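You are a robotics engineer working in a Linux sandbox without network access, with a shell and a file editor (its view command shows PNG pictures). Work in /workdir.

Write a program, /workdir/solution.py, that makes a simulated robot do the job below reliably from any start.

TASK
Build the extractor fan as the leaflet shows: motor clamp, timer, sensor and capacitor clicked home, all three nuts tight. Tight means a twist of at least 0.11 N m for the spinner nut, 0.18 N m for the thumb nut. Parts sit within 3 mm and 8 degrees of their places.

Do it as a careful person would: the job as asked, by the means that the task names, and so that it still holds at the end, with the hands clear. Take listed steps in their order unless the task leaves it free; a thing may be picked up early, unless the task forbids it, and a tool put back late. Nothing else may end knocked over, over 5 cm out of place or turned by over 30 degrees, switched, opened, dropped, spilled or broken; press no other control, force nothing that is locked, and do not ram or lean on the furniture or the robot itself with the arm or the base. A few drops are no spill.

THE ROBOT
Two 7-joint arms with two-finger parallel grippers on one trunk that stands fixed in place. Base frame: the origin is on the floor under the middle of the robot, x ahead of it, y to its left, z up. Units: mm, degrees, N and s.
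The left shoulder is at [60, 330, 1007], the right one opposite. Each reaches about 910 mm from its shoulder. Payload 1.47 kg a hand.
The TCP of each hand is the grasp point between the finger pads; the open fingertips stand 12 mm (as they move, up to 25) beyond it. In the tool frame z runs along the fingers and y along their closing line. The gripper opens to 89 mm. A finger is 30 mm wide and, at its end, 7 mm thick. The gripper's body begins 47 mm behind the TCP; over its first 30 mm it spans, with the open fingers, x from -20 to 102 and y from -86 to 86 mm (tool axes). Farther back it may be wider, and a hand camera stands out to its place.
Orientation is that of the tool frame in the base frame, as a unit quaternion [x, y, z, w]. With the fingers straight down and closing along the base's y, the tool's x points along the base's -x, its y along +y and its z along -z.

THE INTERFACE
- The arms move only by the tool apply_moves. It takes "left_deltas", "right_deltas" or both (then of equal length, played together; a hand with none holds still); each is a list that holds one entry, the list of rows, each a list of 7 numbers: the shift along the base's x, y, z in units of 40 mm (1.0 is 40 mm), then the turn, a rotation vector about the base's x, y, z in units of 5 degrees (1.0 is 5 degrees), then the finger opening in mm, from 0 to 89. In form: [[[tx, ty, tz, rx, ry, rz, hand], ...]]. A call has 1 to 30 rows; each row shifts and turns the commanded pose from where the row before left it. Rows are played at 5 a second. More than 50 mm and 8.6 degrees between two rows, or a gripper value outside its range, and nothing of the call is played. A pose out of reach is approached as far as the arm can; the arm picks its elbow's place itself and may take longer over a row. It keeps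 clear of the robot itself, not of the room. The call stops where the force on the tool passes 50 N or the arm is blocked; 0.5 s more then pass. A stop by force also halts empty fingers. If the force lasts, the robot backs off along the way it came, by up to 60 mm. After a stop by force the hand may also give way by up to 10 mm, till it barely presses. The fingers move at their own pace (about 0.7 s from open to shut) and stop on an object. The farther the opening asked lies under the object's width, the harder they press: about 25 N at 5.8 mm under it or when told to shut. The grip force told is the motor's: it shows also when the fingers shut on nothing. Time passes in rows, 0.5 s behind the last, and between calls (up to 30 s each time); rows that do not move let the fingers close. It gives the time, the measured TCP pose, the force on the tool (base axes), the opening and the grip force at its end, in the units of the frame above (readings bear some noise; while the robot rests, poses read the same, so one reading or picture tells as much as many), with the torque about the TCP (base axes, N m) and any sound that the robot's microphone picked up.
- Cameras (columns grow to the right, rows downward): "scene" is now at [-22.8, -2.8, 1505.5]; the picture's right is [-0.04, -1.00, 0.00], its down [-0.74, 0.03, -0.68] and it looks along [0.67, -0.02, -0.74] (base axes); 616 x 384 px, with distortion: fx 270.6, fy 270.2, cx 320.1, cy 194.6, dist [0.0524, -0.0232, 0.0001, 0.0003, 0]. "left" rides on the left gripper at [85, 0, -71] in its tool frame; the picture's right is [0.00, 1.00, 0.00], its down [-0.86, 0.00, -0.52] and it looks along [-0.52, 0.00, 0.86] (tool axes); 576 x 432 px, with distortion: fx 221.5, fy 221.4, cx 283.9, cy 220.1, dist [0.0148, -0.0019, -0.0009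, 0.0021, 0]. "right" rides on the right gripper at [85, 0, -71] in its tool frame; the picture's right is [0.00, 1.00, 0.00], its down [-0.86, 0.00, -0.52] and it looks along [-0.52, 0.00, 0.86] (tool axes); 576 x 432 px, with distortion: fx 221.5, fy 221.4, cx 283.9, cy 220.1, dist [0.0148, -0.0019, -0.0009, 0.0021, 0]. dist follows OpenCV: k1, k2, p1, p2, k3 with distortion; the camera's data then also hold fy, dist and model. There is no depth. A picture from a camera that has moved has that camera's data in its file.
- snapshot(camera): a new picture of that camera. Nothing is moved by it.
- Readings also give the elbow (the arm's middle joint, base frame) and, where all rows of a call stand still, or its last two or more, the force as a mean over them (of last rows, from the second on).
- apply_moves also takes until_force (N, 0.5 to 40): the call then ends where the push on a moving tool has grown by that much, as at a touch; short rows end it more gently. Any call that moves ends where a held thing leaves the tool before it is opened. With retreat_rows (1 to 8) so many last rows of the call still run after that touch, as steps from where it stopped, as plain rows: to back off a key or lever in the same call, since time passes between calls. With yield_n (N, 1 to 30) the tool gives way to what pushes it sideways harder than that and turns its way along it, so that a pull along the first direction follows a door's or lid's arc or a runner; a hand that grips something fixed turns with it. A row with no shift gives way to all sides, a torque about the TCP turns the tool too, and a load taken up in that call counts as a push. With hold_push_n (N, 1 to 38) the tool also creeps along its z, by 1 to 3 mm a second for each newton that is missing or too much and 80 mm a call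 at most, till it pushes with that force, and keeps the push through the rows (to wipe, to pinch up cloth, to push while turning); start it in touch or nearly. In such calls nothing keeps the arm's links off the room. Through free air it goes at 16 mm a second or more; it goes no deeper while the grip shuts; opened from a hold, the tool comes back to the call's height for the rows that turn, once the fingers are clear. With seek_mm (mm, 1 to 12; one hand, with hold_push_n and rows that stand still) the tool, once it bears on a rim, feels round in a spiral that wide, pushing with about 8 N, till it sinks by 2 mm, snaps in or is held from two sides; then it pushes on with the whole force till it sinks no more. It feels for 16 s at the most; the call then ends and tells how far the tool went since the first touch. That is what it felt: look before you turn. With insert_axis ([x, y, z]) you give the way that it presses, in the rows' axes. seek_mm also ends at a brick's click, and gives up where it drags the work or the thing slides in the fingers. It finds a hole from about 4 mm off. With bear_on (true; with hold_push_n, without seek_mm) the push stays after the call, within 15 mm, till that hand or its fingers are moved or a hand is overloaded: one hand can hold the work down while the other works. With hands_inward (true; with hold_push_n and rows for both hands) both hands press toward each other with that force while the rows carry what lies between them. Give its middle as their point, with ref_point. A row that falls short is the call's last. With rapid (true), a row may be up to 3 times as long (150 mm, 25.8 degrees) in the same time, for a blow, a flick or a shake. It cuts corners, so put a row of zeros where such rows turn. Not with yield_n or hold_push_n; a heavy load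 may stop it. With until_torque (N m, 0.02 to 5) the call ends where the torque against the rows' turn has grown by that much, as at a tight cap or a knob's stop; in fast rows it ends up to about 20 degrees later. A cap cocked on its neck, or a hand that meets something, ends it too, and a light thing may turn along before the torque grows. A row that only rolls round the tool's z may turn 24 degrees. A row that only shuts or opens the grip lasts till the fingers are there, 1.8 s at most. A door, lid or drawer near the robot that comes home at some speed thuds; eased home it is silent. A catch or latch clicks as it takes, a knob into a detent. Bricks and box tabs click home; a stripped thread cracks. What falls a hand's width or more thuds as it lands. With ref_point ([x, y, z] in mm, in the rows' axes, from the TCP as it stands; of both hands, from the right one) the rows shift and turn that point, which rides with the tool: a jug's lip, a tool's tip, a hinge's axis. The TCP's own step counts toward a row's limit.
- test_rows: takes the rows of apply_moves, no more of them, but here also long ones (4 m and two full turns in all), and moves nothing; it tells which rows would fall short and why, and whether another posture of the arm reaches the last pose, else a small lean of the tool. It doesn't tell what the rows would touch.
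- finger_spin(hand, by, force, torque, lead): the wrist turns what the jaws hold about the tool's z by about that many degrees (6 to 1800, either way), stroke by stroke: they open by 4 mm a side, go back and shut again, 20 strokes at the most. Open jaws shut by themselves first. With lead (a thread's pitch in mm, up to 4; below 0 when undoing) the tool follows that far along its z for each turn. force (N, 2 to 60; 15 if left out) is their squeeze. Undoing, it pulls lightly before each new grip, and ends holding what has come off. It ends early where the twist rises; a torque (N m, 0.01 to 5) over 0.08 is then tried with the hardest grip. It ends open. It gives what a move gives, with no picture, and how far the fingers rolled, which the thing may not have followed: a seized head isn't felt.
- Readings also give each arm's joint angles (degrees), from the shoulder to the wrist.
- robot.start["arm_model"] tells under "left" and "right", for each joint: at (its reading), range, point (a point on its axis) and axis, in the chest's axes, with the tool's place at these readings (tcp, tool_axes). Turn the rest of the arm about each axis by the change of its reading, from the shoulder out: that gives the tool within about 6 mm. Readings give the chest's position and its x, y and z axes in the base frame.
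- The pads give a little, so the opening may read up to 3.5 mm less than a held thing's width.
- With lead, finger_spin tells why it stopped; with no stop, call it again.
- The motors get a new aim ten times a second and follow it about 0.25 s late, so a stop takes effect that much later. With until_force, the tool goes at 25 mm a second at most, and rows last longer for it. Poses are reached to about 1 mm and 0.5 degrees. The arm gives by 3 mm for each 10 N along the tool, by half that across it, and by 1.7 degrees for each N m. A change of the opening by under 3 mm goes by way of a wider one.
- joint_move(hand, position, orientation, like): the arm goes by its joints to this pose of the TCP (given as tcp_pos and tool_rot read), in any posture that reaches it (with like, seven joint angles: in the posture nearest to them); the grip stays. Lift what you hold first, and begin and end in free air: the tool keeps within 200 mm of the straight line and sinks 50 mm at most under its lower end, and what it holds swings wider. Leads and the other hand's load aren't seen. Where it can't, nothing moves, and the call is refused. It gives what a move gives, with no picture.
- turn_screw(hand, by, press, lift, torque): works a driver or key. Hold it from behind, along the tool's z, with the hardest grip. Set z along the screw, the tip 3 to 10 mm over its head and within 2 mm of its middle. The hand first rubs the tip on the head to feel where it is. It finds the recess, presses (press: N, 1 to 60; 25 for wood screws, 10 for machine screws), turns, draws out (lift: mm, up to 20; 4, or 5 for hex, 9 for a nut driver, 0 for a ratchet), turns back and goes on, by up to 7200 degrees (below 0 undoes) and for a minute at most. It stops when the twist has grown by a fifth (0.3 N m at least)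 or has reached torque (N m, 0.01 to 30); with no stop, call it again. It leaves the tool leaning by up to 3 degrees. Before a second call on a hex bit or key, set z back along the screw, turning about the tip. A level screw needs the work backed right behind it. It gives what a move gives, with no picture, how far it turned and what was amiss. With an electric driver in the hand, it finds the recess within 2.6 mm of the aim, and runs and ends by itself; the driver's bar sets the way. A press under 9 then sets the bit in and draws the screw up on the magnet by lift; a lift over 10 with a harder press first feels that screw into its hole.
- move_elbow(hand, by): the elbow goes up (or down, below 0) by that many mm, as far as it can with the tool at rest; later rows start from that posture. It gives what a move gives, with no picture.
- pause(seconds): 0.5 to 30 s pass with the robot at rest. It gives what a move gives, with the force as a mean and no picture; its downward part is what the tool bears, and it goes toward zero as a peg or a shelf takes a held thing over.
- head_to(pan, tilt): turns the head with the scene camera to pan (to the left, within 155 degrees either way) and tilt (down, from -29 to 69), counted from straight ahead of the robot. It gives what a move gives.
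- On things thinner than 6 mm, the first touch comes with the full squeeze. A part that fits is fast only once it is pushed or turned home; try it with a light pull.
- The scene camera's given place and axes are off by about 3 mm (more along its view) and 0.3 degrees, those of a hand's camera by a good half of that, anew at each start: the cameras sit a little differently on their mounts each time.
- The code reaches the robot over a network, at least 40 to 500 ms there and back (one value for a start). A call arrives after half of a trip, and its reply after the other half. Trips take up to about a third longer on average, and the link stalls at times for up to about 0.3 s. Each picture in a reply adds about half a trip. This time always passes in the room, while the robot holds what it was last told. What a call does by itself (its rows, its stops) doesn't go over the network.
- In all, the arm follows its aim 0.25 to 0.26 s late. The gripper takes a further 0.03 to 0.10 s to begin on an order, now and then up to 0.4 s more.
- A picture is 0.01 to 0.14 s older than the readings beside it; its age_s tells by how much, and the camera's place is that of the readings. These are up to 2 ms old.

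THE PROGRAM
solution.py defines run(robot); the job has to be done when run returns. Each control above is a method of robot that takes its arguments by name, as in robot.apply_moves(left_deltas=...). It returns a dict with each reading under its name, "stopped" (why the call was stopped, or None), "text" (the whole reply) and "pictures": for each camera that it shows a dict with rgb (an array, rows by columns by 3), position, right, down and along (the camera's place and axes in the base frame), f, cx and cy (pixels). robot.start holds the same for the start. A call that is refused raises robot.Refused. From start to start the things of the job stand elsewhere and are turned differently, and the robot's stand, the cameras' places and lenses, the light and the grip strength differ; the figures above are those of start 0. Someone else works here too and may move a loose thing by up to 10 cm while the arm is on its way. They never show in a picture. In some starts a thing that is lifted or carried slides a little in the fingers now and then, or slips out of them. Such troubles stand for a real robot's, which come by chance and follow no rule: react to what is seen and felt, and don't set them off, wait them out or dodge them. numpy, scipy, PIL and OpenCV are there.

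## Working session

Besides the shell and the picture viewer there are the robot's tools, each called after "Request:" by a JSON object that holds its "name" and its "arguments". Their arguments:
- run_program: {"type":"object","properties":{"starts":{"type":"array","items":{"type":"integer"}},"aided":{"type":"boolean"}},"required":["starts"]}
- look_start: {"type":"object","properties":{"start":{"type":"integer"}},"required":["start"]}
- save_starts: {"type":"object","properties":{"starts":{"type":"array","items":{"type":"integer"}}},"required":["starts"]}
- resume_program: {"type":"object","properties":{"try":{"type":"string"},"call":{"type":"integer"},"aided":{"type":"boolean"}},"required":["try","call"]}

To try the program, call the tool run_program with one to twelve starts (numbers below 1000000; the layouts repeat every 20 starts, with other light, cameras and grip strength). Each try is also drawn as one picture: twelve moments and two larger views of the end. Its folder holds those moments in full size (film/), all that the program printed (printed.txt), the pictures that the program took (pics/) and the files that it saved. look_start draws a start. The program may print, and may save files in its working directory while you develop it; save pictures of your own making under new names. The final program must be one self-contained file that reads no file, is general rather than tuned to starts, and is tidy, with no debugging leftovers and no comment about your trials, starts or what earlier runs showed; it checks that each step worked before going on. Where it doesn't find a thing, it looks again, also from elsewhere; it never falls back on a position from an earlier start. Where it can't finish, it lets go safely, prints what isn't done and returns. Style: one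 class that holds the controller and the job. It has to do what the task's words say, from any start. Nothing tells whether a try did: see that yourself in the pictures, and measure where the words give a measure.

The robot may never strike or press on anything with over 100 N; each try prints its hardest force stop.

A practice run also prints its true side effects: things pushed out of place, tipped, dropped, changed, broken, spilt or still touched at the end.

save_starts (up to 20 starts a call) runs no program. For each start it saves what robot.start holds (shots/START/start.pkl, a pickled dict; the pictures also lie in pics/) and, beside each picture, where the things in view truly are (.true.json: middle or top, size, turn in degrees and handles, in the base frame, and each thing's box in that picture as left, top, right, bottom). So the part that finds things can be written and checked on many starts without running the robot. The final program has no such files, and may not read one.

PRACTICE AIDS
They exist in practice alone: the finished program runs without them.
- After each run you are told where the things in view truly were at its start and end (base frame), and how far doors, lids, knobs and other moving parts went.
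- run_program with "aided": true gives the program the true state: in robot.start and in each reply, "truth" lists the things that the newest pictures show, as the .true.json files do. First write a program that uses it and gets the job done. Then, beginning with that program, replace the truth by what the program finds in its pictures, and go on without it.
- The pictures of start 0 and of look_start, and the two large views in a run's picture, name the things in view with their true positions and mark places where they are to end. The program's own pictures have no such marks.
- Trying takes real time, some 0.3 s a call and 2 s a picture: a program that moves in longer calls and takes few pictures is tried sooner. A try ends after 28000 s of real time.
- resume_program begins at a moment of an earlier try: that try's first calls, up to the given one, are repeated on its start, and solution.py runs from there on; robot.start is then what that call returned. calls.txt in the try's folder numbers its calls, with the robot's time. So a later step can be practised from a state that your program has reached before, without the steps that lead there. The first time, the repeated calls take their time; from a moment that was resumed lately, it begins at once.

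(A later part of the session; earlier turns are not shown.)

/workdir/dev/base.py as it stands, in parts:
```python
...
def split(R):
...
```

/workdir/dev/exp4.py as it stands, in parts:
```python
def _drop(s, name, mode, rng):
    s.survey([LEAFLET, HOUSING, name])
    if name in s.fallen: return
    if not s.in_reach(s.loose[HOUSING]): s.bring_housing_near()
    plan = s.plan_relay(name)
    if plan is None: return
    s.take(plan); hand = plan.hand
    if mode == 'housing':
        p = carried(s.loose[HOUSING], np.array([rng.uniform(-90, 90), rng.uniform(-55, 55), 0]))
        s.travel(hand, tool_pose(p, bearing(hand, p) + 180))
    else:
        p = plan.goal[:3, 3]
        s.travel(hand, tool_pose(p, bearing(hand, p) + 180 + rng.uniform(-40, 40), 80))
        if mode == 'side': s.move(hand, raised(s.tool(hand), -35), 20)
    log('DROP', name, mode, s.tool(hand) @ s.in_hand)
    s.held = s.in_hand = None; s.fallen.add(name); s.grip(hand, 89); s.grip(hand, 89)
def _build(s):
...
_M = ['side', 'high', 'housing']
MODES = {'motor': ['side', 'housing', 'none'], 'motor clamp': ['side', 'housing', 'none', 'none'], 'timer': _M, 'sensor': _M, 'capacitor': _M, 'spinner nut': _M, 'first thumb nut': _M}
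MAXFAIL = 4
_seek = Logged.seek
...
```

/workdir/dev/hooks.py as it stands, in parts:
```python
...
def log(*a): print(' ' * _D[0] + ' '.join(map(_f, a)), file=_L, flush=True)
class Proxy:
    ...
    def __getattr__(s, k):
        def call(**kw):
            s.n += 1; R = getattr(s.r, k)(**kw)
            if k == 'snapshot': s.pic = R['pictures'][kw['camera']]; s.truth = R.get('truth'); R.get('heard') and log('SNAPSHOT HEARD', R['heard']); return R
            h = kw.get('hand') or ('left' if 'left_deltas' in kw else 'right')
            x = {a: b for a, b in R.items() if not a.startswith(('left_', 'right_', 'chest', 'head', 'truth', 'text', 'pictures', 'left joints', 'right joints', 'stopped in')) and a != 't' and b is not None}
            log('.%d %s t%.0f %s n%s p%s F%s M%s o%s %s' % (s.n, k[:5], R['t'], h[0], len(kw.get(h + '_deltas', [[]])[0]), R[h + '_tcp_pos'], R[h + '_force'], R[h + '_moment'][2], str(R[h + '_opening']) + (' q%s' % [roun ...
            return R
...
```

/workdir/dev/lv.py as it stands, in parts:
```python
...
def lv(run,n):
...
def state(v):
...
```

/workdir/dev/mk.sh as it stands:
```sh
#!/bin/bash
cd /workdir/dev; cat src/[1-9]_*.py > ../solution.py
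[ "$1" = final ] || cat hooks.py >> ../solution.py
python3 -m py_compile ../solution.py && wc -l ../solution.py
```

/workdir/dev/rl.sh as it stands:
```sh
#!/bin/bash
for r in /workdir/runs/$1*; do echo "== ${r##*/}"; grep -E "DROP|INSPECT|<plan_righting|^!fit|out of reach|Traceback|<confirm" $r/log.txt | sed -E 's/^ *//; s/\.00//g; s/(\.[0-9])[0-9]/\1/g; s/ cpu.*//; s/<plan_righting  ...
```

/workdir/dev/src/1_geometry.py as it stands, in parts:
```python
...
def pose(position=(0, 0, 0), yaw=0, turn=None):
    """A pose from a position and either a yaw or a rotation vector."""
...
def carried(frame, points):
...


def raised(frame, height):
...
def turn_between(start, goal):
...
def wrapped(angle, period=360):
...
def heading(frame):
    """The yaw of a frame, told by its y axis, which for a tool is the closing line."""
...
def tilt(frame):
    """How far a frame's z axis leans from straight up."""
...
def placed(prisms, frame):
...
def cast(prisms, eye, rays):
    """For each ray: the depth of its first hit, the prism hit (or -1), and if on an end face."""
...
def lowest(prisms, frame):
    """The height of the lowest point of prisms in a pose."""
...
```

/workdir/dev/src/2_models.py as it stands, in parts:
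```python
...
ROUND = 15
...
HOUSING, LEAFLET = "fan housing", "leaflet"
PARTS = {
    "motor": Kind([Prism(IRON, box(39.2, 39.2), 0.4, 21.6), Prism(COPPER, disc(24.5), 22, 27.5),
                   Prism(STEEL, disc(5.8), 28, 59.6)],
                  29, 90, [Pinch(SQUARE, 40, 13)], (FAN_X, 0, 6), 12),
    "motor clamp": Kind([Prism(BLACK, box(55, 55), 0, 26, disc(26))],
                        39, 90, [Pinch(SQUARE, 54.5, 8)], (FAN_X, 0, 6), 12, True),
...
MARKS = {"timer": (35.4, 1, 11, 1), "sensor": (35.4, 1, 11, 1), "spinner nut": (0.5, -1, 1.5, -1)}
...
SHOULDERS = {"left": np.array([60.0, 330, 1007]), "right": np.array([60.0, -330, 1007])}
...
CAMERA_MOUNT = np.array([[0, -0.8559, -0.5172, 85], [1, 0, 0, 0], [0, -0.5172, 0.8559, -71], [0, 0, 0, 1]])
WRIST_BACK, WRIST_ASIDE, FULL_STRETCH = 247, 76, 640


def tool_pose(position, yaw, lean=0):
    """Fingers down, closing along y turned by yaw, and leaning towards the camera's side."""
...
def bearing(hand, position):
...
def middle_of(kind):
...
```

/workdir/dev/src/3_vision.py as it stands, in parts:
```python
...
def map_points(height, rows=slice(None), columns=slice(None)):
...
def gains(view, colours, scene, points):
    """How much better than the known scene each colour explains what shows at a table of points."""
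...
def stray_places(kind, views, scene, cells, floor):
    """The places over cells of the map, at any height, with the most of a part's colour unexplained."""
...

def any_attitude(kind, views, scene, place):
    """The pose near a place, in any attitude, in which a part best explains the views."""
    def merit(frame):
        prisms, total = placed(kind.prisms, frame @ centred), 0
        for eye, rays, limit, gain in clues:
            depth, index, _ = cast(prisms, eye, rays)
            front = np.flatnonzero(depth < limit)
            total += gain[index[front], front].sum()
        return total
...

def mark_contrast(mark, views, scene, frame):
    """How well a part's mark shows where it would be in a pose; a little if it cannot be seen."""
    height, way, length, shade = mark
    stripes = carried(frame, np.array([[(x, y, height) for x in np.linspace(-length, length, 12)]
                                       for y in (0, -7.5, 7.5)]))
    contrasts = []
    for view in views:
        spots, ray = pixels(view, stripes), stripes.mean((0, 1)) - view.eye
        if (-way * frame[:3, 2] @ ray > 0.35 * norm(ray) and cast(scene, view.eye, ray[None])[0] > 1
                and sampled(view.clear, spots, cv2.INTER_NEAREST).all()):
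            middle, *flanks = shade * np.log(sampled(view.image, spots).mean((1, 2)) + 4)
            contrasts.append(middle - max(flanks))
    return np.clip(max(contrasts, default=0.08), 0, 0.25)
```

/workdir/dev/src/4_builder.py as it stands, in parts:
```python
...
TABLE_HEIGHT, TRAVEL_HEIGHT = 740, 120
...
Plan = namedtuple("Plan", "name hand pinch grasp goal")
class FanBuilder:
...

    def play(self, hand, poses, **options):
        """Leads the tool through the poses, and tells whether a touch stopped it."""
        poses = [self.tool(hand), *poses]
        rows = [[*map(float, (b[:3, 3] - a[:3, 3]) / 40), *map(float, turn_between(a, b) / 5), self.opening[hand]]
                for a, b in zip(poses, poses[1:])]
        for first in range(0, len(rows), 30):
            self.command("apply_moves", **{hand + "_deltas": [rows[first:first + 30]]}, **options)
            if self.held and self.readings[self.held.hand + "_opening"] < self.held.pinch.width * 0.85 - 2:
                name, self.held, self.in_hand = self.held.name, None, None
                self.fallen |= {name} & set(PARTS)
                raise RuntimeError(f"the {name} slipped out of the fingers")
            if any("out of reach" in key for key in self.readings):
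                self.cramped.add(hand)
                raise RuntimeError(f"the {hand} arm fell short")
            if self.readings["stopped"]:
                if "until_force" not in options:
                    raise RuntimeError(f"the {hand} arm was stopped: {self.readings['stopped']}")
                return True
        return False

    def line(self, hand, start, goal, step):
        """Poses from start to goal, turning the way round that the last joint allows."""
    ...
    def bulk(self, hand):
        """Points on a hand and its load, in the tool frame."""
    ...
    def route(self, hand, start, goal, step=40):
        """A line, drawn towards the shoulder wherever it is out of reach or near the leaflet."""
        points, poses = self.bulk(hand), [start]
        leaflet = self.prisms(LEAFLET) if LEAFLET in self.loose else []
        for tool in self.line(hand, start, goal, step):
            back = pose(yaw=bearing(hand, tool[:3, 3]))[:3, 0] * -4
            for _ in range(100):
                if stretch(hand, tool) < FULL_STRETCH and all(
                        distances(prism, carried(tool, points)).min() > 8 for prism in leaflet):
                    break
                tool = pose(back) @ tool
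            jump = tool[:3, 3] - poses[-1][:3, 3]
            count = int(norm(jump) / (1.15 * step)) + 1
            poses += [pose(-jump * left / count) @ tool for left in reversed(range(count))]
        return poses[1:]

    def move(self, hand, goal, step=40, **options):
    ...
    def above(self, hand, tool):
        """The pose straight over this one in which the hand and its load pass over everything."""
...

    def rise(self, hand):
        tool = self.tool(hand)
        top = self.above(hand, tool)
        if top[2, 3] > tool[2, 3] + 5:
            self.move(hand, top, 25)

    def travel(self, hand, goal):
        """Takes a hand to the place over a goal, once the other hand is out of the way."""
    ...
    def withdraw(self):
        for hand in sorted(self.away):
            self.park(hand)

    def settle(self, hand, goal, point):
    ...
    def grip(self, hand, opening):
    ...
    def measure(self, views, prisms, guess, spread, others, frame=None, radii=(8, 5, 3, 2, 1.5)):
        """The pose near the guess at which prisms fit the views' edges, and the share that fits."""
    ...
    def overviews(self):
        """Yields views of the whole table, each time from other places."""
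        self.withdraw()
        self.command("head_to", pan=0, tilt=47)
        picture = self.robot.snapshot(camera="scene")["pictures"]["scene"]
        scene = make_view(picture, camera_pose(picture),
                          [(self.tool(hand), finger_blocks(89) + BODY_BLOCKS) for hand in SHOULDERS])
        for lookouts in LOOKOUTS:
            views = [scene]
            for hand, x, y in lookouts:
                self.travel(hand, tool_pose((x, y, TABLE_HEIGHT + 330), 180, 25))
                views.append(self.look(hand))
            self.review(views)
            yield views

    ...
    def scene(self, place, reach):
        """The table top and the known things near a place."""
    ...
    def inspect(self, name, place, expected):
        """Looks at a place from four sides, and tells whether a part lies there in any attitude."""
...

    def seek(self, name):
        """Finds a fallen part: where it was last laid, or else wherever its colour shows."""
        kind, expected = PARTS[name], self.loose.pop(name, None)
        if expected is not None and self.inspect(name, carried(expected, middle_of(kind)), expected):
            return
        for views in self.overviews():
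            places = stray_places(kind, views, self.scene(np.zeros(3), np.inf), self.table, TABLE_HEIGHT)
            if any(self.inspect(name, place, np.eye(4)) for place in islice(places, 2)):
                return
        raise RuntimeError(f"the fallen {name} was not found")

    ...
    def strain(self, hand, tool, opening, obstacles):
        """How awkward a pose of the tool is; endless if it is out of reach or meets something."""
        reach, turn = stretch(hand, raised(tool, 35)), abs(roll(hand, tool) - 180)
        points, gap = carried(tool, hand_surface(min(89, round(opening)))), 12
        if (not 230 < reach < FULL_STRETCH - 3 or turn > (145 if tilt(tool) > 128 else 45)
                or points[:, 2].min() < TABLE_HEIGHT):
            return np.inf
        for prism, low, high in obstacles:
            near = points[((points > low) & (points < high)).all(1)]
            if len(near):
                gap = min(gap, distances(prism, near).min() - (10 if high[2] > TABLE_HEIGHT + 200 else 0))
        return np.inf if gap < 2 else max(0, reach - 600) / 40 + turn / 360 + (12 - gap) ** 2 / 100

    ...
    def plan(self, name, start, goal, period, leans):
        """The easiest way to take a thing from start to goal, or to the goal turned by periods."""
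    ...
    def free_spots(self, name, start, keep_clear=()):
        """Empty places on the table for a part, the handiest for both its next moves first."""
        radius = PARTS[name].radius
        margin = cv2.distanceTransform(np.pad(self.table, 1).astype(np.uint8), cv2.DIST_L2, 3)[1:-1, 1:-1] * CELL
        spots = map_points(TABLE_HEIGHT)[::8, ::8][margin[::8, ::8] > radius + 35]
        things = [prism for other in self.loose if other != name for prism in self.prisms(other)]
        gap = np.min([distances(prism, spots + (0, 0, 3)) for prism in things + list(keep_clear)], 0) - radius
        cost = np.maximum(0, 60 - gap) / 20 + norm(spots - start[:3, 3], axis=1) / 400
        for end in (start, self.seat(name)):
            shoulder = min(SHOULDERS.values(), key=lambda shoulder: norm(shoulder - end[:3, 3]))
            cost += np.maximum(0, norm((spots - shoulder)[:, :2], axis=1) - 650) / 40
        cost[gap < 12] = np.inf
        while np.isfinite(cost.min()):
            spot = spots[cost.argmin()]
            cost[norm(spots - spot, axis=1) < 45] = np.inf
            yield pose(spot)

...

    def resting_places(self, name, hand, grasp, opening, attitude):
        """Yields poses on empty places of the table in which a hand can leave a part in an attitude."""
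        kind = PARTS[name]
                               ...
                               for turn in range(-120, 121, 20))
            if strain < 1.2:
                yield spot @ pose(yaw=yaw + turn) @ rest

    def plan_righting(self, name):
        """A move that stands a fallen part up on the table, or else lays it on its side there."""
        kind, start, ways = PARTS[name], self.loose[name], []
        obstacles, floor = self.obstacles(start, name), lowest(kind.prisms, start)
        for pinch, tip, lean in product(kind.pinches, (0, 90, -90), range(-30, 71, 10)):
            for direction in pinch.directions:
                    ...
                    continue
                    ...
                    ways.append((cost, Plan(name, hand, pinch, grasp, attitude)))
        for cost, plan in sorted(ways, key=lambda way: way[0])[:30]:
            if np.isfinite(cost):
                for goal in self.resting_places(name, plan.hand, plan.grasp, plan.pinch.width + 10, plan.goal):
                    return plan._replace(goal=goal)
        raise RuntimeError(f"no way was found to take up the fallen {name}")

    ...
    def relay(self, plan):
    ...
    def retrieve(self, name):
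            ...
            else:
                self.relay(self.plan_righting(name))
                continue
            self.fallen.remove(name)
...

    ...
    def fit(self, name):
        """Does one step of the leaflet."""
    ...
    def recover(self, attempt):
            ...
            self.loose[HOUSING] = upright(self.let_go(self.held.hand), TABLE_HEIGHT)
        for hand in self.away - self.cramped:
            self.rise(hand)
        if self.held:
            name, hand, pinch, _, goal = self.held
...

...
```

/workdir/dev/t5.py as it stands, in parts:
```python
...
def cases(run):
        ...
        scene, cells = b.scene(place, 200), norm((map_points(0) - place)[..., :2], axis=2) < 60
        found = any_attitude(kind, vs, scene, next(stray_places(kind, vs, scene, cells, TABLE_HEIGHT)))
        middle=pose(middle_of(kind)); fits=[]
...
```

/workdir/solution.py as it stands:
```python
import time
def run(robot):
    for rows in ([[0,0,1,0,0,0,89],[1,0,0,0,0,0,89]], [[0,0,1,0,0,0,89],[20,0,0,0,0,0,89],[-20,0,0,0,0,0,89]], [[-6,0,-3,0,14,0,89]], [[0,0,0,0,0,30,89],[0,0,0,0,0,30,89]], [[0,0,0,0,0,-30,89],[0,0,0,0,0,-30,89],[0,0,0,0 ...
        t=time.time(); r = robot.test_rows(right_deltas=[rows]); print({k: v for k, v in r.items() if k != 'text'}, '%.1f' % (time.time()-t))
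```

```bash
cd /workdir/dev; cp -r src src_bak2; python3 - <<'E'
import re
p='src/3_vision.py'; s=open(p).read()
a=s.index('def any_attitude'); b=s.index('def mark_contrast')
s=s[:a]+'''def colour_support(kind, views, scene, place):
    """A function that tells how much a part, in a pose near a place, helps to explain the views."""
    def support(frame):
        prisms, total = placed(kind.prisms, frame), 0
        for eye, rays, limit, gain in clues:
            depth, index, _ = cast(prisms, eye, rays)
            front = np.flatnonzero(depth < limit)
            total += gain[index[front], front].sum()
        return total / area

    standing, clues, area = placed(kind.prisms, pose(place - middle_of(kind))), [], 1
    steps = np.linspace(-1, 1, 40) * (norm(np.vstack(list(map(corners, standing))) - place, axis=1).max() + 12)
    for view in views:
        points = place + steps[:, None] * view.camera[:3, 0] + steps[:, None, None] * view.camera[:3, 1]
        rays = points.reshape(-1, 3) - view.eye
        gain = gains(view, [prism.colour for prism in kind.prisms], scene, points)
        clues.append((view.eye, rays, cast(scene, view.eye, rays)[0], gain.reshape(len(gain), -1)))
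        area += (cast(standing, view.eye, rays)[1] >= 0).sum()
    return support


def any_attitude(kind, support, place):
    """The pose near a place, in any attitude, that has the most support."""
    def improved(score, frame, size):
        for step in chance.normal(0, size, (10, 6)) * (chance.random((10, 6)) < 0.6):
            other = pose(frame[:3, 3] + 6 * step[:3], turn=20 * step[3:]) @ pose(-frame[:3, 3]) @ frame
            score, frame = max((score, frame), (support(other @ centred), other), key=lambda pair: pair[0])
        return score, frame

    centred, chance = pose(-middle_of(kind)), np.random.default_rng(0)
    frames = [pose(place, yaw) @ pose(turn=turn) for yaw in range(0, 360, 45)
              for turn in ((0, 0, 0), (90, 0, 0), (0, 90, 0), (180, 0, 0))]
    best = [(support(frame @ centred), frame) for frame in frames]
    for count, size in ((32, 1), (20, 0.8), (12, 0.6), (8, 0.5), (6, 0.4), (4, 0.3), (3, 0.2), (2, 0.15), (2, 0.1)):
        best = sorted((improved(*pair, size) for pair in best[:count]), key=lambda pair: -pair[0])
    return best[0][1] @ centred


'''+s[b:]
open(p,'w').write(s)

p='src/2_models.py'; s=open(p).read()
s=s.replace('''WRIST_BACK, WRIST_ASIDE, FULL_STRETCH = 247, 76, 640
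''','''WRIST_BACK, WRIST_ASIDE, FULL_STRETCH = 247, 76, 640
STEEP = 128  # the tilt under which a tool counts as leaning steeply
''')
open(p,'w').write(s)

p='src/4_builder.py'; s=open(p).read()
def rep(a,b):
    global s
    assert s.count(a)==1,(s.count(a),a)
    s=s.replace(a,b)
rep('''        poses = [self.tool(hand), *poses]
        rows = [[*map(float, (b[:3, 3] - a[:3, 3]) / 40), *map(float, turn_between(a, b) / 5), self.opening[hand]]
                for a, b in zip(poses, poses[1:])]
        for first''','''        rows = self.rows(hand, poses)
        for first''')
rep('''    def play(self, hand, poses, **options):''','''    def rows(self, hand, poses):
        poses = [self.tool(hand), *poses]
        return [[*map(float, (b[:3, 3] - a[:3, 3]) / 40), *map(float, turn_between(a, b) / 5), self.opening[hand]]
                for a, b in zip(poses, poses[1:])]

    def play(self, hand, poses, **options):''')
rep('''        """A line, drawn towards the shoulder wherever it is out of reach or near the leaflet."""
        points, poses = self.bulk(hand), [start]
        leaflet = self.prisms(LEAFLET) if LEAFLET in self.loose else []
        for tool in self.line(hand, start, goal, step):
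''','''        """A line, drawn towards the shoulder wherever it is out of reach or near the leaflet.

        A steep lean is taken, and given up, on the spot.
        """
        points, poses = self.bulk(hand), [start]
        leaflet = self.prisms(LEAFLET) if LEAFLET in self.loose else []
        stops = [start, *(tool_pose(end[:3, 3], heading(end)) for end in (start, goal)
                          if tilt(end) < STEEP and abs(wrapped(heading(goal) - heading(start))) > 40), goal]
        for tool in [tool for leg in zip(stops, stops[1:]) for tool in self.line(hand, *leg, step)]:
''')
rep('''    def rise(self, hand):''','''    def can_visit(self, hand, stops):
        """Whether the arm, as it stands, can come down on each of the poses in turn, and rise again."""
        poses = [self.above(hand, self.tool(hand))]
        for stop in stops:
            top = self.above(hand, stop)
            poses += self.route(hand, poses[-1], top)[::-5][::-1] + [stop, top]
        reply = self.robot.test_rows(**{hand + "_deltas": [self.rows(hand, poses)[:30]]})
        return not any("fall short" in key for key in reply)

    def rise(self, hand):''')
rep('''turn > (145 if tilt(tool) > 128 else 45)''','''turn > (145 if tilt(tool) > STEEP else 45)''')
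a=s.index('        found = any_attitude('); b=s.index('    def seek(')
s=s[:a]+'''        place = next(stray_places(kind, views, scene, cells, TABLE_HEIGHT))
        support, middle, fits = colour_support(kind, views, scene, place), pose(middle_of(kind)), []
        found = any_attitude(kind, support, place)
        for turn in (0, 180, 90, -90):
            guess = found @ middle @ pose(turn=(0, turn, 0)) @ inv(middle)
            frame, agreement = self.measure(views, kind.prisms, guess, (2, 2, 2, 6, 6, 6 * (kind.period != ROUND)),
                                            scene, guess @ middle, (3, 2, 1.5, 1.5))
            if agreement > 0.33 and support(frame) > 0.12 and lowest(kind.prisms, frame) > TABLE_HEIGHT - 6:
                mark = mark_contrast(MARKS[name], views, scene, frame) if name in MARKS else 0
                fits.append((agreement + support(frame) / 2 + 2 * mark + 0.04 * frame[:3, 2] @ expected[:3, 2], frame))
        if fits:
            frame = max(fits, key=lambda fit: fit[0])[1]
            self.loose[name] = frame @ pose(yaw=np.degrees(np.arctan2(frame[2, 1], frame[2, 0])) * (kind.period == ROUND))
        return bool(fits)

'''+s[b:]
rep('''            places = stray_places(kind, views, self.scene(np.zeros(3), np.inf), self.table, TABLE_HEIGHT)
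''','''            near = np.min([norm((map_points(0) - shoulder)[..., :2], axis=2) for shoulder in SHOULDERS.values()], 0) < 900
            places = stray_places(kind, views, self.scene(np.zeros(3), np.inf), self.table & near, TABLE_HEIGHT)
''')
rep('''        spots = map_points(TABLE_HEIGHT)[::8, ::8][margin[::8, ::8] > radius + 35]
''','''        margin = margin[::8, ::8] - radius
        spots, margin = map_points(TABLE_HEIGHT)[::8, ::8][margin > 35], margin[margin > 35]
''')
rep('''        cost = np.maximum(0, 60 - gap) / 20 + norm(spots - start[:3, 3], axis=1) / 400
''','''        cost = np.maximum(0, 60 - gap) / 20 + np.maximum(0, 130 - margin) / 60 + norm(spots - start[:3, 3], axis=1) / 400
''')
rep('''    def resting_places(self, name, hand, grasp, opening, attitude):
        """Yields poses on empty places of the table in which a hand can leave a part in an attitude."""''','''    def resting_places(self, name, hand, grasp, opening, attitude, stops=()):
        """Yields poses on empty places in which a hand, after some stops, can leave a part in an attitude."""''')
rep('''            if strain < 1.2:
                yield spot @ pose(yaw=yaw + turn) @ rest

    def plan_righting(self, name):
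        """A move that stands a fallen part up on the table, or else lays it on its side there."""
        kind, start, ways = PARTS[name], self.loose[name], []
        obstacles, floor = self.obstacles(start, name), lowest(kind.prisms, start)
''','''            goal = spot @ pose(yaw=yaw + turn) @ rest
            if strain < 1.2 and self.can_visit(hand, [*stops, goal @ grasp]):
                yield goal

    def righting_ways(self, name, rise):
        """Plans that take up a fallen part, at least `rise` over its lowest point, to stand it up or lay it over."""
        kind, start, ways = PARTS[name], self.loose[name], []
        obstacles, floor = self.obstacles(start, name), lowest(kind.prisms, start) + rise
''')
rep('''        for cost, plan in sorted(ways, key=lambda way: way[0])[:30]:
            if np.isfinite(cost):
                for goal in self.resting_places(name, plan.hand, plan.grasp, plan.pinch.width + 10, plan.goal):
                    return plan._replace(goal=goal)
''','''        return [plan for cost, plan in sorted(ways, key=lambda way: way[0])[:30] if np.isfinite(cost)]

    def plan_righting(self, name):
        """A move that stands a fallen part up on the table, or else lays it on its side there."""
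        for rise in (0, 8, 16):
            for _, hand, pinch, grasp, attitude in self.righting_ways(name, rise):
                stops = [self.loose[name] @ grasp]
                if self.can_visit(hand, stops):
                    for goal in self.resting_places(name, hand, grasp, pinch.width + 10, attitude, stops):
                        return Plan(name, hand, pinch, grasp, goal)
''')
rep('''                self.relay(self.plan_righting(name))
''','''                self.withdraw()
                self.relay(self.plan_righting(name))
''')
rep('''        for hand in self.away - self.cramped:
            self.rise(hand)
''','''        for hand in sorted(self.away):
            (self.park if hand in self.cramped else self.rise)(hand)
''')
open(p,'w').write(s)

p='hooks.py'; s=open(p).read()
rep('''            if k == 'snapshot':''','''            if k == 'test_rows': log('test', len(list(kw.values())[0][0]), [str(b)[:110] for a, b in R.items() if 'short' in a]); return R
            if k == 'snapshot':''')
open(p,'w').write(s)
E
./mk.sh; cat > t5b.py <<'E'
exec(open('/workdir/dev/t5.py').read().split("def support")[0])
for run,last in [('018_start69',43),('018_start69',52),('018_start72',62),('018_start61',217),('018_start62',116),('018_start62',184)]:
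    for name,place,ns,l in cases(run):
        if ns[-1]!=last: continue
        vs=[lv(run,n) for n in ns]; b=state(vs[-1]); b.loose.pop(name,None); b.fallen={name}; it=iter(vs)
        b.level={'left':0,'right':0}; b.travel=lambda *a:0; b.look=lambda h:next(it); b.can_visit=lambda *a:True
        r=b.inspect(name,place,np.eye(4)); out=''
        if r:
            F=b.loose[name]; out='%s t%.0f'%(carried(F,middle_of(PARTS[name])).round(),tilt(F)); t0=time.time()
            try: P=b.plan_righting(name); out+=' %s tool t%.0f -> %s t%.0f tool t%.0f'%(P.hand,tilt(F@P.grasp),P.goal[:3,3].round(),tilt(P.goal),tilt(P.goal@P.grasp))
            except RuntimeError as e: out+=str(e)
            out+=' %.1fs'%(time.time()-t0)
        print(run,name,r,out)
E
python3 t5b.py
```

```text
1653 ../solution.py
018_start69 motor True [599. -71. 761.] t89 right tool t159 -> [ 632. -571.  760.] t90 tool t160 0.5s
018_start69 motor True [602. -74. 764.] t92 left tool t151 -> [630.  60. 740.] t0 tool t110 0.3s
018_start72 motor True [512. 119. 752.] t0 left tool t180 -> [550. 100. 740.] t0 tool t180 0.4s
018_start61 capacitor False 
018_start62 motor clamp True [561. -99. 770.] t26 right tool t114 -> [ 570. -600.  740.] t0 tool t140 0.7s
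018_start62 timer True [668. -75. 767.] t88 right tool t162 -> [ 590. -300.  739.] t0 tool t110 0.3s
```

```bash
cd /workdir/dev; grep -c "can_visit" src/4_builder.py; python3 - <<'E'
s=open('exp4.py').read()
s=s.replace("""    else:
        p = plan.goal[:3, 3]
        s.travel(hand, tool_pose(p, bearing(hand, p) + 180 + rng.uniform(-40, 40), 80))
        if mode == 'side': s.move(hand, raised(s.tool(hand), -35), 20)
""","""    elif mode == 'low':
        s.travel(hand, plan.goal @ plan.grasp); s.move(hand, raised(plan.goal @ plan.grasp, 60), 20)
    else:
        try:
            att = pose(turn=(0, -85, 0)) @ pose(yaw=-heading(plan.grasp))
            goal = next(s.resting_places(name, hand, inv(s.in_hand), 40, raised(att, 0)), None)
        except Exception: goal = None
        p = plan.goal[:3, 3]; t = tool_pose(p, bearing(hand, p) + 180 + rng.uniform(-30, 30), 75)
        s.travel(hand, t)
        if mode == 'side': s.move(hand, raised(s.tool(hand), -85), 20, until_force=5)
""")
s=s.replace("""        try:
            att = pose(turn=(0, -85, 0)) @ pose(yaw=-heading(plan.grasp))
            goal = next(s.resting_places(name, hand, inv(s.in_hand), 40, raised(att, 0)), None)
        except Exception: goal = None
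""","")
s=s.replace("s.grip(hand, 89); s.grip(hand, 89)","s.grip(hand, plan.pinch.width + 12); s.grip(hand, 89)")
s=s.replace("""MODES = {'motor': ['side', 'housing', 'none'], 'motor clamp': ['side', 'housing', 'none', 'none'], 'timer': _M, 'sensor': _M, 'capacitor': _M, 'spinner nut': _M, 'first thumb nut': _M}""",
"""MODES = {'motor': ['side', 'none', 'none'], 'motor clamp': ['side', 'none', 'none'], 'timer': ['side', 'housing', 'none'], 'sensor': ['none'], 'capacitor': ['side', 'side', 'housing'], 'impeller': ['low', 'housing', 'none'], 'spinner nut': ['side', 'side', 'housing'], 'duct ring': ['low', 'none'], 'grille': ['low', 'none'], 'first thumb nut': ['side', 'housing']}""")
s=s.replace("MAXFAIL = 4","MAXFAIL = 5")
open('exp4.py','w').write(s)
E
./mk.sh; cat exp4.py >> ../solution.py; python3 -m py_compile ../solution.py; rm -rf /workdir/runs/01[1-5]_*
```

```text
3
1653 ../solution.py
```

Request:
{"name": "run_program", "arguments": {"starts": [61,62,69,72,73,66], "aided": true}}

```text
start 61: the simulator could not run this start; take another

start 62: the program ran to its end; ended at 829 s after 441 calls; force stops 0; side effects: extractor clamp is still touched; picture: runs/020_start62/film.png
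truly, at the start (base frame, mm): fan housing middle [597.0, -96.0, 787.0], turned -82.0 degrees; fan motor middle [466.0, 268.0, 770.0], turned 4.0 degrees; impeller middle [677.0, 109.0, 751.0], turned -101.0 degrees; duct ring middle [704.0, 316.0, 775.0], turned -166.0 degrees; fan grille middle [747.0, -359.0, 751.0], turned 88.0 degrees; motor clamp middle [509.0, 88.0, 753.0], turned -68.0 degrees; timer module middle [546.0, -345.0, 758.0], turned -72.0 degrees; humidity sensor middle [714.0, -583.0, 758.0], turned -154.0 degrees; capacitor middle [634.0, -500.0, 760.0], turned 55.0 degrees; spinner nut middle [564.0, 221.0, 748.0], turned -133.0 degrees; thumb nut middle [776.0, -155.0, 748.0], turned 93.0 degrees; thumb nut middle [516.0, -405.0, 748.0], turned -29.0 degrees
truly, at the end (base frame, mm): fan housing middle [595.0, -95.0, 787.0], turned -81.0 degrees; fan motor middle [591.0, -62.0, 777.0], turned -171.0 degrees; impeller middle [677.0, 109.0, 751.0], turned -101.0 degrees; duct ring middle [704.0, 316.0, 775.0], turned -166.0 degrees; fan grille middle [747.0, -359.0, 751.0], turned 88.0 degrees; motor clamp middle [592.0, -63.0, 786.0], turned -81.0 degrees; timer module middle [546.0, -345.0, 758.0], turned -72.0 degrees; capacitor middle [634.0, -500.0, 760.0], turned 55.0 degrees; spinner nut middle [564.0, 221.0, 748.0], turned -133.0 degrees; thumb nut middle [776.0, -155.0, 748.0], turned 93.0 degrees; thumb nut middle [516.0, -405.0, 748.0], turned -29.0 degrees; fan leaflet middle [937.0, -5.0, 873.0], turned -98.0 degrees
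the fingers did not close on the motor clamp
the motor clamp is not where it was
the motor clamp does not go into its seat
the motor clamp does not go into its seat
the motor clamp does not go into its seat
the motor clamp does not go into its seat
STOP

start 69: the program ran to its end; ended at 781 s after 376 calls; force stops 0; side effects: extractor clamp is still touched; picture: runs/020_start69/film.png
truly, at the start (base frame, mm): fan housing middle [640.0, -187.0, 787.0], turned 9.0 degrees; fan motor middle [678.0, 61.0, 770.0], turned 167.0 degrees; impeller middle [524.0, 33.0, 751.0], turned -6.0 degrees; duct ring middle [683.0, 186.0, 775.0], turned 26.0 degrees; fan grille middle [744.0, -458.0, 751.0], turned 52.0 degrees; motor clamp middle [600.0, 339.0, 753.0], turned -139.0 degrees; timer module middle [679.0, -24.0, 758.0], turned -85.0 degrees; humidity sensor middle [611.0, -366.0, 758.0], turned -20.0 degrees; capacitor middle [551.0, -451.0, 760.0], turned -118.0 degrees; spinner nut middle [631.0, -58.0, 748.0], turned 56.0 degrees; thumb nut middle [553.0, -331.0, 748.0], turned -127.0 degrees; thumb nut middle [527.0, -388.0, 748.0], turned 163.0 degrees
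truly, at the end (base frame, mm): fan housing middle [639.0, -187.0, 787.0], turned 9.0 degrees; fan motor middle [607.0, -192.0, 777.0], turned 99.0 degrees; impeller middle [524.0, 33.0, 751.0], turned -6.0 degrees; duct ring middle [683.0, 186.0, 775.0], turned 26.0 degrees; fan grille middle [744.0, -458.0, 751.0], turned 52.0 degrees; motor clamp middle [608.0, -192.0, 786.0], turned 9.0 degrees; timer module middle [679.0, -24.0, 758.0], turned -85.0 degrees; humidity sensor middle [611.0, -366.0, 758.0], turned -20.0 degrees; capacitor middle [551.0, -451.0, 760.0], turned -118.0 degrees; spinner nut middle [631.0, -58.0, 748.0], turned 56.0 degrees; thumb nut middle [553.0, -331.0, 748.0], turned -127.0 degrees; thumb nut middle [527.0, -388.0, 748.0], turned 163.0 degrees; fan leaflet middle [928.0, -103.0, 873.0], turned -90.0 degrees
the motor clamp does not go into its seat
the motor clamp does not go into its seat
the motor clamp does not go into its seat
the motor clamp does not go into its seat
STOP

start 72: the program ran to its end; ended at 524 s after 248 calls; force stops 0; side effects: extractor clamp is still touched; picture: runs/020_start72/film.png
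truly, at the start (base frame, mm): fan housing middle [620.0, -142.0, 787.0], turned -172.0 degrees; fan motor middle [581.0, 78.0, 770.0], turned 131.0 degrees; impeller middle [687.0, 65.0, 751.0], turned -75.0 degrees; duct ring middle [643.0, 280.0, 775.0], turned 24.0 degrees; fan grille middle [816.0, -457.0, 751.0], turned -12.0 degrees; motor clamp middle [528.0, 237.0, 753.0], turned 0.0 degrees; timer module middle [567.0, -361.0, 758.0], turned 93.0 degrees; humidity sensor middle [707.0, -398.0, 758.0], turned -175.0 degrees; capacitor middle [651.0, -497.0, 760.0], turned 84.0 degrees; spinner nut middle [493.0, 17.0, 748.0], turned -161.0 degrees; thumb nut middle [635.0, -613.0, 748.0], turned -67.0 degrees; thumb nut middle [708.0, -311.0, 748.0], turned -5.0 degrees
truly, at the end (base frame, mm): fan housing middle [613.0, -142.0, 787.0], turned -172.0 degrees; fan motor middle [647.0, -138.0, 776.0], turned 98.0 degrees; impeller middle [687.0, 65.0, 751.0], turned -75.0 degrees; duct ring middle [643.0, 280.0, 775.0], turned 24.0 degrees; fan grille middle [816.0, -457.0, 751.0], turned -12.0 degrees; motor clamp middle [648.0, -138.0, 873.0], turned 98.0 degrees; timer module middle [567.0, -361.0, 758.0], turned 93.0 degrees; humidity sensor middle [707.0, -398.0, 758.0], turned -175.0 degrees; capacitor middle [651.0, -497.0, 760.0], turned 84.0 degrees; spinner nut middle [493.0, 17.0, 748.0], turned -161.0 degrees; thumb nut middle [708.0, -311.0, 748.0], turned -5.0 degrees; fan leaflet middle [906.0, -54.0, 873.0], turned -80.0 degrees
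the motor clamp does not go into its seat
the motor clamp does not go into its seat
the motor clamp does not go into its seat
there is no place to leave the motor clamp
there is no place to leave the motor clamp
there is no place to leave the motor clamp
there is no place to leave the motor clamp
there is no place to leave the motor clamp
there is no place to leave the motor clamp
there is no place to leave the motor clamp
there is no place to leave the motor clamp
there is no place to leave the motor clamp
there is no place to leave the motor clamp
there is no place to leave the motor clamp
there is no place to leave the motor clamp
there is no place to leave the motor clamp
['motor']

start 73: the simulator could not run this start; take another

start 66: the program ran to its end; ended at 726 s after 272 calls; force stops 0; side effects: none; picture: runs/020_start66/film.png
truly, at the start (base frame, mm): fan housing middle [647.0, -129.0, 787.0], turned -2.0 degrees; fan motor middle [702.0, 250.0, 770.0], turned 32.0 degrees; impeller middle [694.0, 89.0, 751.0], turned 43.0 degrees; duct ring middle [524.0, 71.0, 775.0], turned 99.0 degrees; fan grille middle [693.0, -318.0, 751.0], turned -19.0 degrees; motor clamp middle [489.0, 202.0, 753.0], turned -124.0 degrees; timer module middle [518.0, -276.0, 758.0], turned -49.0 degrees; humidity sensor middle [444.0, -549.0, 758.0], turned -175.0 degrees; capacitor middle [518.0, -374.0, 760.0], turned 153.0 degrees; spinner nut middle [465.0, -172.0, 748.0], turned 113.0 degrees; thumb nut middle [515.0, -504.0, 748.0], turned 2.0 degrees; thumb nut middle [601.0, -464.0, 748.0], turned 87.0 degrees
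truly, at the end (base frame, mm): fan housing middle [640.0, -135.0, 787.0], turned -1.0 degrees; fan motor middle [606.0, -134.0, 776.0], turned -1.0 degrees; impeller middle [694.0, 89.0, 751.0], turned 43.0 degrees; duct ring middle [524.0, 71.0, 775.0], turned 99.0 degrees; fan grille middle [693.0, -318.0, 751.0], turned -19.0 degrees; motor clamp middle [606.0, -134.0, 759.0], turned 179.0 degrees; timer module middle [715.0, -91.0, 764.0], turned -1.0 degrees; humidity sensor middle [713.0, -183.0, 764.0], turned 178.0 degrees; capacitor middle [104.0, -175.0, 57.0], turned 64.0 degrees; spinner nut middle [465.0, -172.0, 748.0], turned 113.0 degrees; thumb nut middle [515.0, -504.0, 748.0], turned 2.0 degrees; thumb nut middle [601.0, -464.0, 748.0], turned 87.0 degrees; fan leaflet middle [944.0, -170.0, 873.0], turned -86.0 degrees
the sensor slipped out of the fingers
STOP
```

```bash
cd /workdir/dev; ./rl.sh 020 150 | head -50; awk '/>insert Plan\(motor clamp/{f=1} f{print} f&&/!insert/{exit}' /workdir/runs/020_start72/log.txt | grep -v 'look v.*bias' | sed 's/^ *//; s/, /,/g; s/apply //' | cut -c1-220 | head -50
```

```text
== 020_start61
DROP timer side <622.5 -562.1 790.0 y-36.5 t74.8>
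INSPECT timer True 86 [572.0, -490.9, 753.6] 89.9 true [[[573 -491 753] -50 90]]
P(timer right w34 g<-0.1 18.0 25.5 y90.0 t110.0> -> <590.0 -540.0 739.4 y68.4 t0.0>)
INSPECT timer True 110 [590.1, -540.9, 758.2] 0.8 true [[[591 -541 758] 68 0]]
DROP capacitor housing <708.2 -181.8 860.0 y13.4 t0.0>
INSPECT capacitor True 179 [667.7, 22.7, 750.1] 91.3 true [[[667 21 751] -90 90]]
P(capacitor left w22 g<18.4 0.0 17.1 y0.0 t80.0> -> <592.5 49.2 750.9 y152.2 t90.0>)
INSPECT capacitor True 203 [611.8, 37.5, 750.1] 90.8 true [[[611 36 751] -117 90]]
P(capacitor left w22 g<16.1 0.0 19.7 y-0.0 t90.0> -> <592.5 49.2 750.9 y152.2 t90.0>)
INSPECT capacitor True 226 [612.1, 35.9, 749.8] 91.5 true [[[611 35 751] -118 90]]
P(capacitor left w22 g<16.1 0.0 19.7 y-0.0 t90.0> -> <592.5 49.2 750.9 y152.2 t90.0>)
INSPECT capacitor True 250 [611.6, 40.2, 749.7] 91.8 true [[[610 39 751] -118 90]]
P(capacitor left w22 g<16.1 0.0 19.7 y0.0 t90.0> -> <592.5 49.2 750.9 y152.2 t90.0>)
INSPECT capacitor True 273 [612.5, 38.2, 749.8] 90.8 true [[[611 37 751] -118 90]]
P(capacitor left w22 g<16.1 -0.0 19.7 y-0.0 t90.0> -> <592.5 49.2 750.9 y152.2 t90.0>)
INSPECT capacitor True 297 [613.2, 40.6, 749.8] 90.9 true [[[612 39 751] -118 90]]
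P(capacitor left w22 g<16.1 0.0 19.7 y-0.0 t90.0> -> <592.5 49.2 750.9 y152.2 t90.0>)
!fit ('the capacitor could not be stood up')
INSPECT capacitor True 320 [611.6, 37.6, 749.6] 90.8 true [[[610 36 751] -118 90]]
P(capacitor left w22 g<16.1 -0.0 19.7 y0.0 t90.0> -> <592.5 49.2 750.9 y152.2 t90.0>)
INSPECT capacitor True 344 [612.2, 37.3, 749.7] 91.6 true [[[611 36 751] -118 90]]
P(capacitor left w22 g<16.1 0.0 19.7 y0.0 t90.0> -> <592.5 49.2 750.9 y152.2 t90.0>)
INSPECT capacitor True 367 [610.7, 38.0, 749.8] 92.0 true [[[610 37 751] -118 90]]
P(capacitor left w22 g<16.1 0.0 19.7 y-0.0 t90.0> -> <592.5 49.2 750.9 y152.2 t90.0>)
INSPECT capacitor True 391 [613.0, 37.1, 749.5] 90.6 true [[[612 36 751] -118 90]]
P(capacitor left w22 g<16.1 -0.0 19.7 y0.0 t90.0> -> <592.5 49.2 750.9 y152.2 t90.0>)
INSPECT capacitor True 415 [611.8, 38.9, 749.8] 92.1 true [[[611 38 751] -118 90]]
P(capacitor left w22 g<16.1 0.0 19.7 y-0.0 t90.0> -> <592.5 49.2 750.9 y152.2 t90.0>)
INSPECT capacitor True 438 [612.3, 40.3, 749.6] 91.5 true [[[611 39 751] -118 90]]
P(capacitor left w22 g<16.1 -0.0 19.7 y0.0 t90.0> -> <592.5 49.2 750.9 y152.2 t90.0>)
!fit ('the capacitor could not be stood up')
INSPECT capacitor True 462 [612.1, 38.9, 749.7] 90.4 true [[[611 38 751] -118 90]]
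P(capacitor left w22 g<16.1 0.0 19.7 y-0.0 t90.0> -> <592.5 49.2 750.9 y152.2 t90.0>)
INSPECT capacitor True 485 [611.8, 39.4, 749.7] 92.1 true [[[611 38 751] -118 90]]
P(capacitor left w22 g<16.1 0.0 19.7 y0.0 t90.0> -> <592.5 49.2 750.9 y152.2 t90.0>)
INSPECT capacitor True 509 [611.3, 40.9, 749.5] 90.7 true [[[610 40 751] -117 90]]
P(capacitor left w22 g<16.1 0.0 19.7 y-0.0 t90.0> -> <592.5 49.2 750.9 y152.2 t90.0>)
INSPECT capacitor True 533 [610.8, 39.9, 749.7] 92.0 true [[[609 39 751] -118 90]]
P(capacitor left w22 g<16.1 0.0 19.7 y-0.0 t90.0> -> <592.5 49.2 750.9 y152.2 t90.0>)
INSPECT capacitor True 556 [611.2, 38.6, 749.7] 90.8 true [[[610 37 751] -118 90]]
P(capacitor left w22 g<16.1 0.0 19.7 y0.0 t90.0> -> <592.5 49.2 750.9 y152.2 t90.0>)
== 020_start62
DROP motor side <496.2 178.1 792.5 y-35.0 t74.6>
INSPECT motor True 43 [489.8, 188.1, 759.5] 89.7 true [[[478 202 760] 129 90]]
P(motor right w40 g<-0.0 13.1 25.1 y90.0 t110.0> -> <470.0 200.0 739.6 y122.3 t0.0>)
INSPECT motor True 70 [471.3, 201.5, 749.9] 0.7 true [[[471 200 770] -147 0]]
DROP motor clamp side <527.6 141.6 800.8 y47.4 t75.1>
INSPECT motor clamp True 130 [471.4, 83.2, 751.9] 0.6 true [[[472 82 753] -43 180]]
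!fit ('the motor clamp does not go into its seat')
>insert Plan(motor clamp right w54.5 g<0.0 0.0 29.9 y-90.0 t180.0> -> <652.6 -136.1 746.0 y-82.2 t0.0>)
.70 t229 r n6 p[497.2,117.0,889.8] F[0.5,-0.2,-0.5] M0.02 o55.1 
.71 t232 r n12 p[653.9,-135.0,889.0] F[0.2,-0.1,0.2] M-0.01 o55.1 q[2,36,21,82,-13,65,18] 
TRUTH differs timer [567.00 -361.00 758.00] 93.00 0
measure fan housing [-0.73,1.73,0.0] [0.0,0.0,-0.26] 0.78
hold 0.00 <653.8 -135.6 859.6 y-82.1 t0.6> [[[654.00 -135.00 872.00] 98.00 180 [859.00 885.00]]]
.73 t236 r n2 p[652.8,-137.0,888.6] F[-0.2,-0.8,-0.4] M0.02 o55.1 
.74 t241 r n20 p[653.1,-136.9,797.4] F[0.2,-0.2,0.4] M0.04 o55.1 q[3,43,20,87,-17,54,21] {'stopped': "TOUCH 20"}
measure fan housing [0.57,0.49,0.0] [0.0,0.0,0.01] 0.77
hold 0.00 <652.7 -138.1 768.1 y-82.5 t0.0> [[[654.00 -137.00 776.00] 98.00 0 [746.00 806.00]] [[653.00 -137.00 781.00] 97.00 180 [768.00 794.00]]]
.76 t244 r n2 p[653.5,-136.7,797.4] F[-1.2,-0.8,5.2] M0.02 o55.1 
settled [-0.08,-0.52,-7.59] [-0.01,0.12,0.05]
.77 t245 r n13 p[653.5,-136.8,797.4] F[-0.7,-0.5,0.5] M0.01 o55.1 q[3,43,20,87,-17,54,21] {'stopped': "TOUCH 3"}
LOW motor clamp <-0.1 -0.4 22.1 y90.0 t0.1> True
.78 t247 r n3 p[653.2,-136.8,801.4] F[-0.1,-1.4,0.0] M-0.01 o55.1 
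measure fan housing [-0.4,-0.6,0.0] [0.0,0.0,-0.02] 0.77
hold 0.00 <653.3 -137.4 772.0 y-82.5 t0.0> [[[654.00 -137.00 776.00] 98.00 0 [746.00 806.00]] [[654.00 -137.00 785.00] 97.00 180 [772.00 798.00]]]
.80 t250 r n2 p[653.1,-137.6,797.5] F[-0.1,0.0,-1.1] M0.02 o55.1 
settled [0.21,0.41,-4.1] [0.01,-0.0,0.04]
.81 t252 r n13 p[653.3,-137.4,797.3] F[-0.2,0.2,0.3] M-0.02 o55.1 q[3,43,20,87,-17,54,20] {'stopped': "TOUCH 3"}
LOW motor clamp <0.0 0.2 21.9 y90.0 t0.0> True
.82 t253 r n3 p[652.8,-137.6,802.2] F[-0.2,0.5,0.6] M0.01 o55.1 
measure fan housing [0.21,0.28,0.0] [0.0,0.0,-0.0] 0.76
hold 0.00 <652.6 -138.5 773.0 y-82.5 t0.0> [[[654.00 -137.00 776.00] 98.00 0 [746.00 806.00]] [[653.00 -138.00 786.00] 97.00 180 [773.00 798.00]]]
.84 t257 r n2 p[652.3,-137.2,798.5] F[0.6,0.6,-0.6] M0.0 o55.1 
settled [-0.13,-0.18,-4.3] [0.03,0.12,0.02]
.85 t258 r n14 p[652.2,-137.2,797.2] F[1.0,0.2,0.9] M0.01 o55.1 q[3,42,20,87,-17,54,20] {'stopped': "TOUCH 3"}
LOW motor clamp <1.2 -0.2 22.0 y90.0 t0.0> True
.86 t260 r n3 p[652.2,-137.6,801.9] F[1.3,-1.1,-0.4] M0.0 o55.1 
measure fan housing [-0.25,0.07,0.0] [0.0,0.0,0.02] 0.73
hold 0.00 <652.2 -138.4 772.5 y-82.5 t0.0> [[[653.00 -137.00 776.00] 98.00 0 [746.00 806.00]] [[652.00 -137.00 785.00] 97.00 180 [773.00 798.00]]]
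.88 t263 r n2 p[654.5,-137.2,798.0] F[-1.3,0.2,-1.3] M0.03 o55.1 
settled [0.16,-0.01,-4.1] [0.04,0.01,0.06]
.89 t264 r n13 p[654.6,-136.9,797.3] F[-1.3,0.3,0.3] M-0.01 o55.1 q[3,43,20,86,-17,54,20] {'stopped': "TOUCH 3"}
LOW motor clamp <-1.2 -0.3 21.9 y89.9 t0.0> True
.90 t266 r n3 p[654.5,-136.8,802.2] F[-0.5,0.0,1.2] M-0.01 o55.1 
measure fan housing [0.33,-0.1,0.0] [0.0,0.0,-0.04] 0.78
hold 0.00 <654.3 -138.0 772.6 y-82.5 t0.1> [[[654.00 -137.00 776.00] 98.00 0 [746.00 806.00]] [[655.00 -137.00 785.00] 97.00 180 [773.00 798.00]]]
.92 t269 r n2 p[654.4,-137.8,798.0] F[-1.4,0.2,1.1] M-0.01 o55.1 
.93 t270 r n2 p[653.6,-138.2,797.3] F[1.1,2.2,0.3] M0.03 o55.1 
settled [-0.09,0.01,-3.1] [-0.08,0.08,0.02]
.94 t271 r n13 p[653.6,-138.2,797.3] F[-0.4,0.0,1.2] M0.02 o55.1 q[3,43,20,87,-17,54,20] {'stopped': "TOUCH 2"}
LOW motor clamp <-0.0 1.2 21.7 y90.0 t0.1> True
.95 t274 r n3 p[653.6,-138.8,802.4] F[-1.1,0.2,2.0] M-0.01 o55.1 
measure fan housing [-0.1,0.16,0.0] [0.0,0.0,0.05] 0.78
hold 0.00 <653.5 -139.7 772.9 y-82.5 t0.1> [[[654.00 -138.00 776.00] 98.00 0 [746.00 806.00]] [[654.00 -139.00 786.00] 97.00 180 [773.00 799.00]]]
.97 t277 r n2 p[652.9,-136.3,798.2] F[0.8,-1.0,-0.7] M-0.01 o55.1 
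settled [0.41,0.23,-3.8] [0.05,-0.07,0.06]
.98 t279 r n13 p[653.1,-136.0,797.1] F[0.2,-1.3,-0.3] M-0.01 o55.1 q[3,43,20,87,-17,54,20] {'stopped': "TOUCH 3"}
LOW motor clamp <0.2 -1.3 21.6 y89.9 t0.1> True
```

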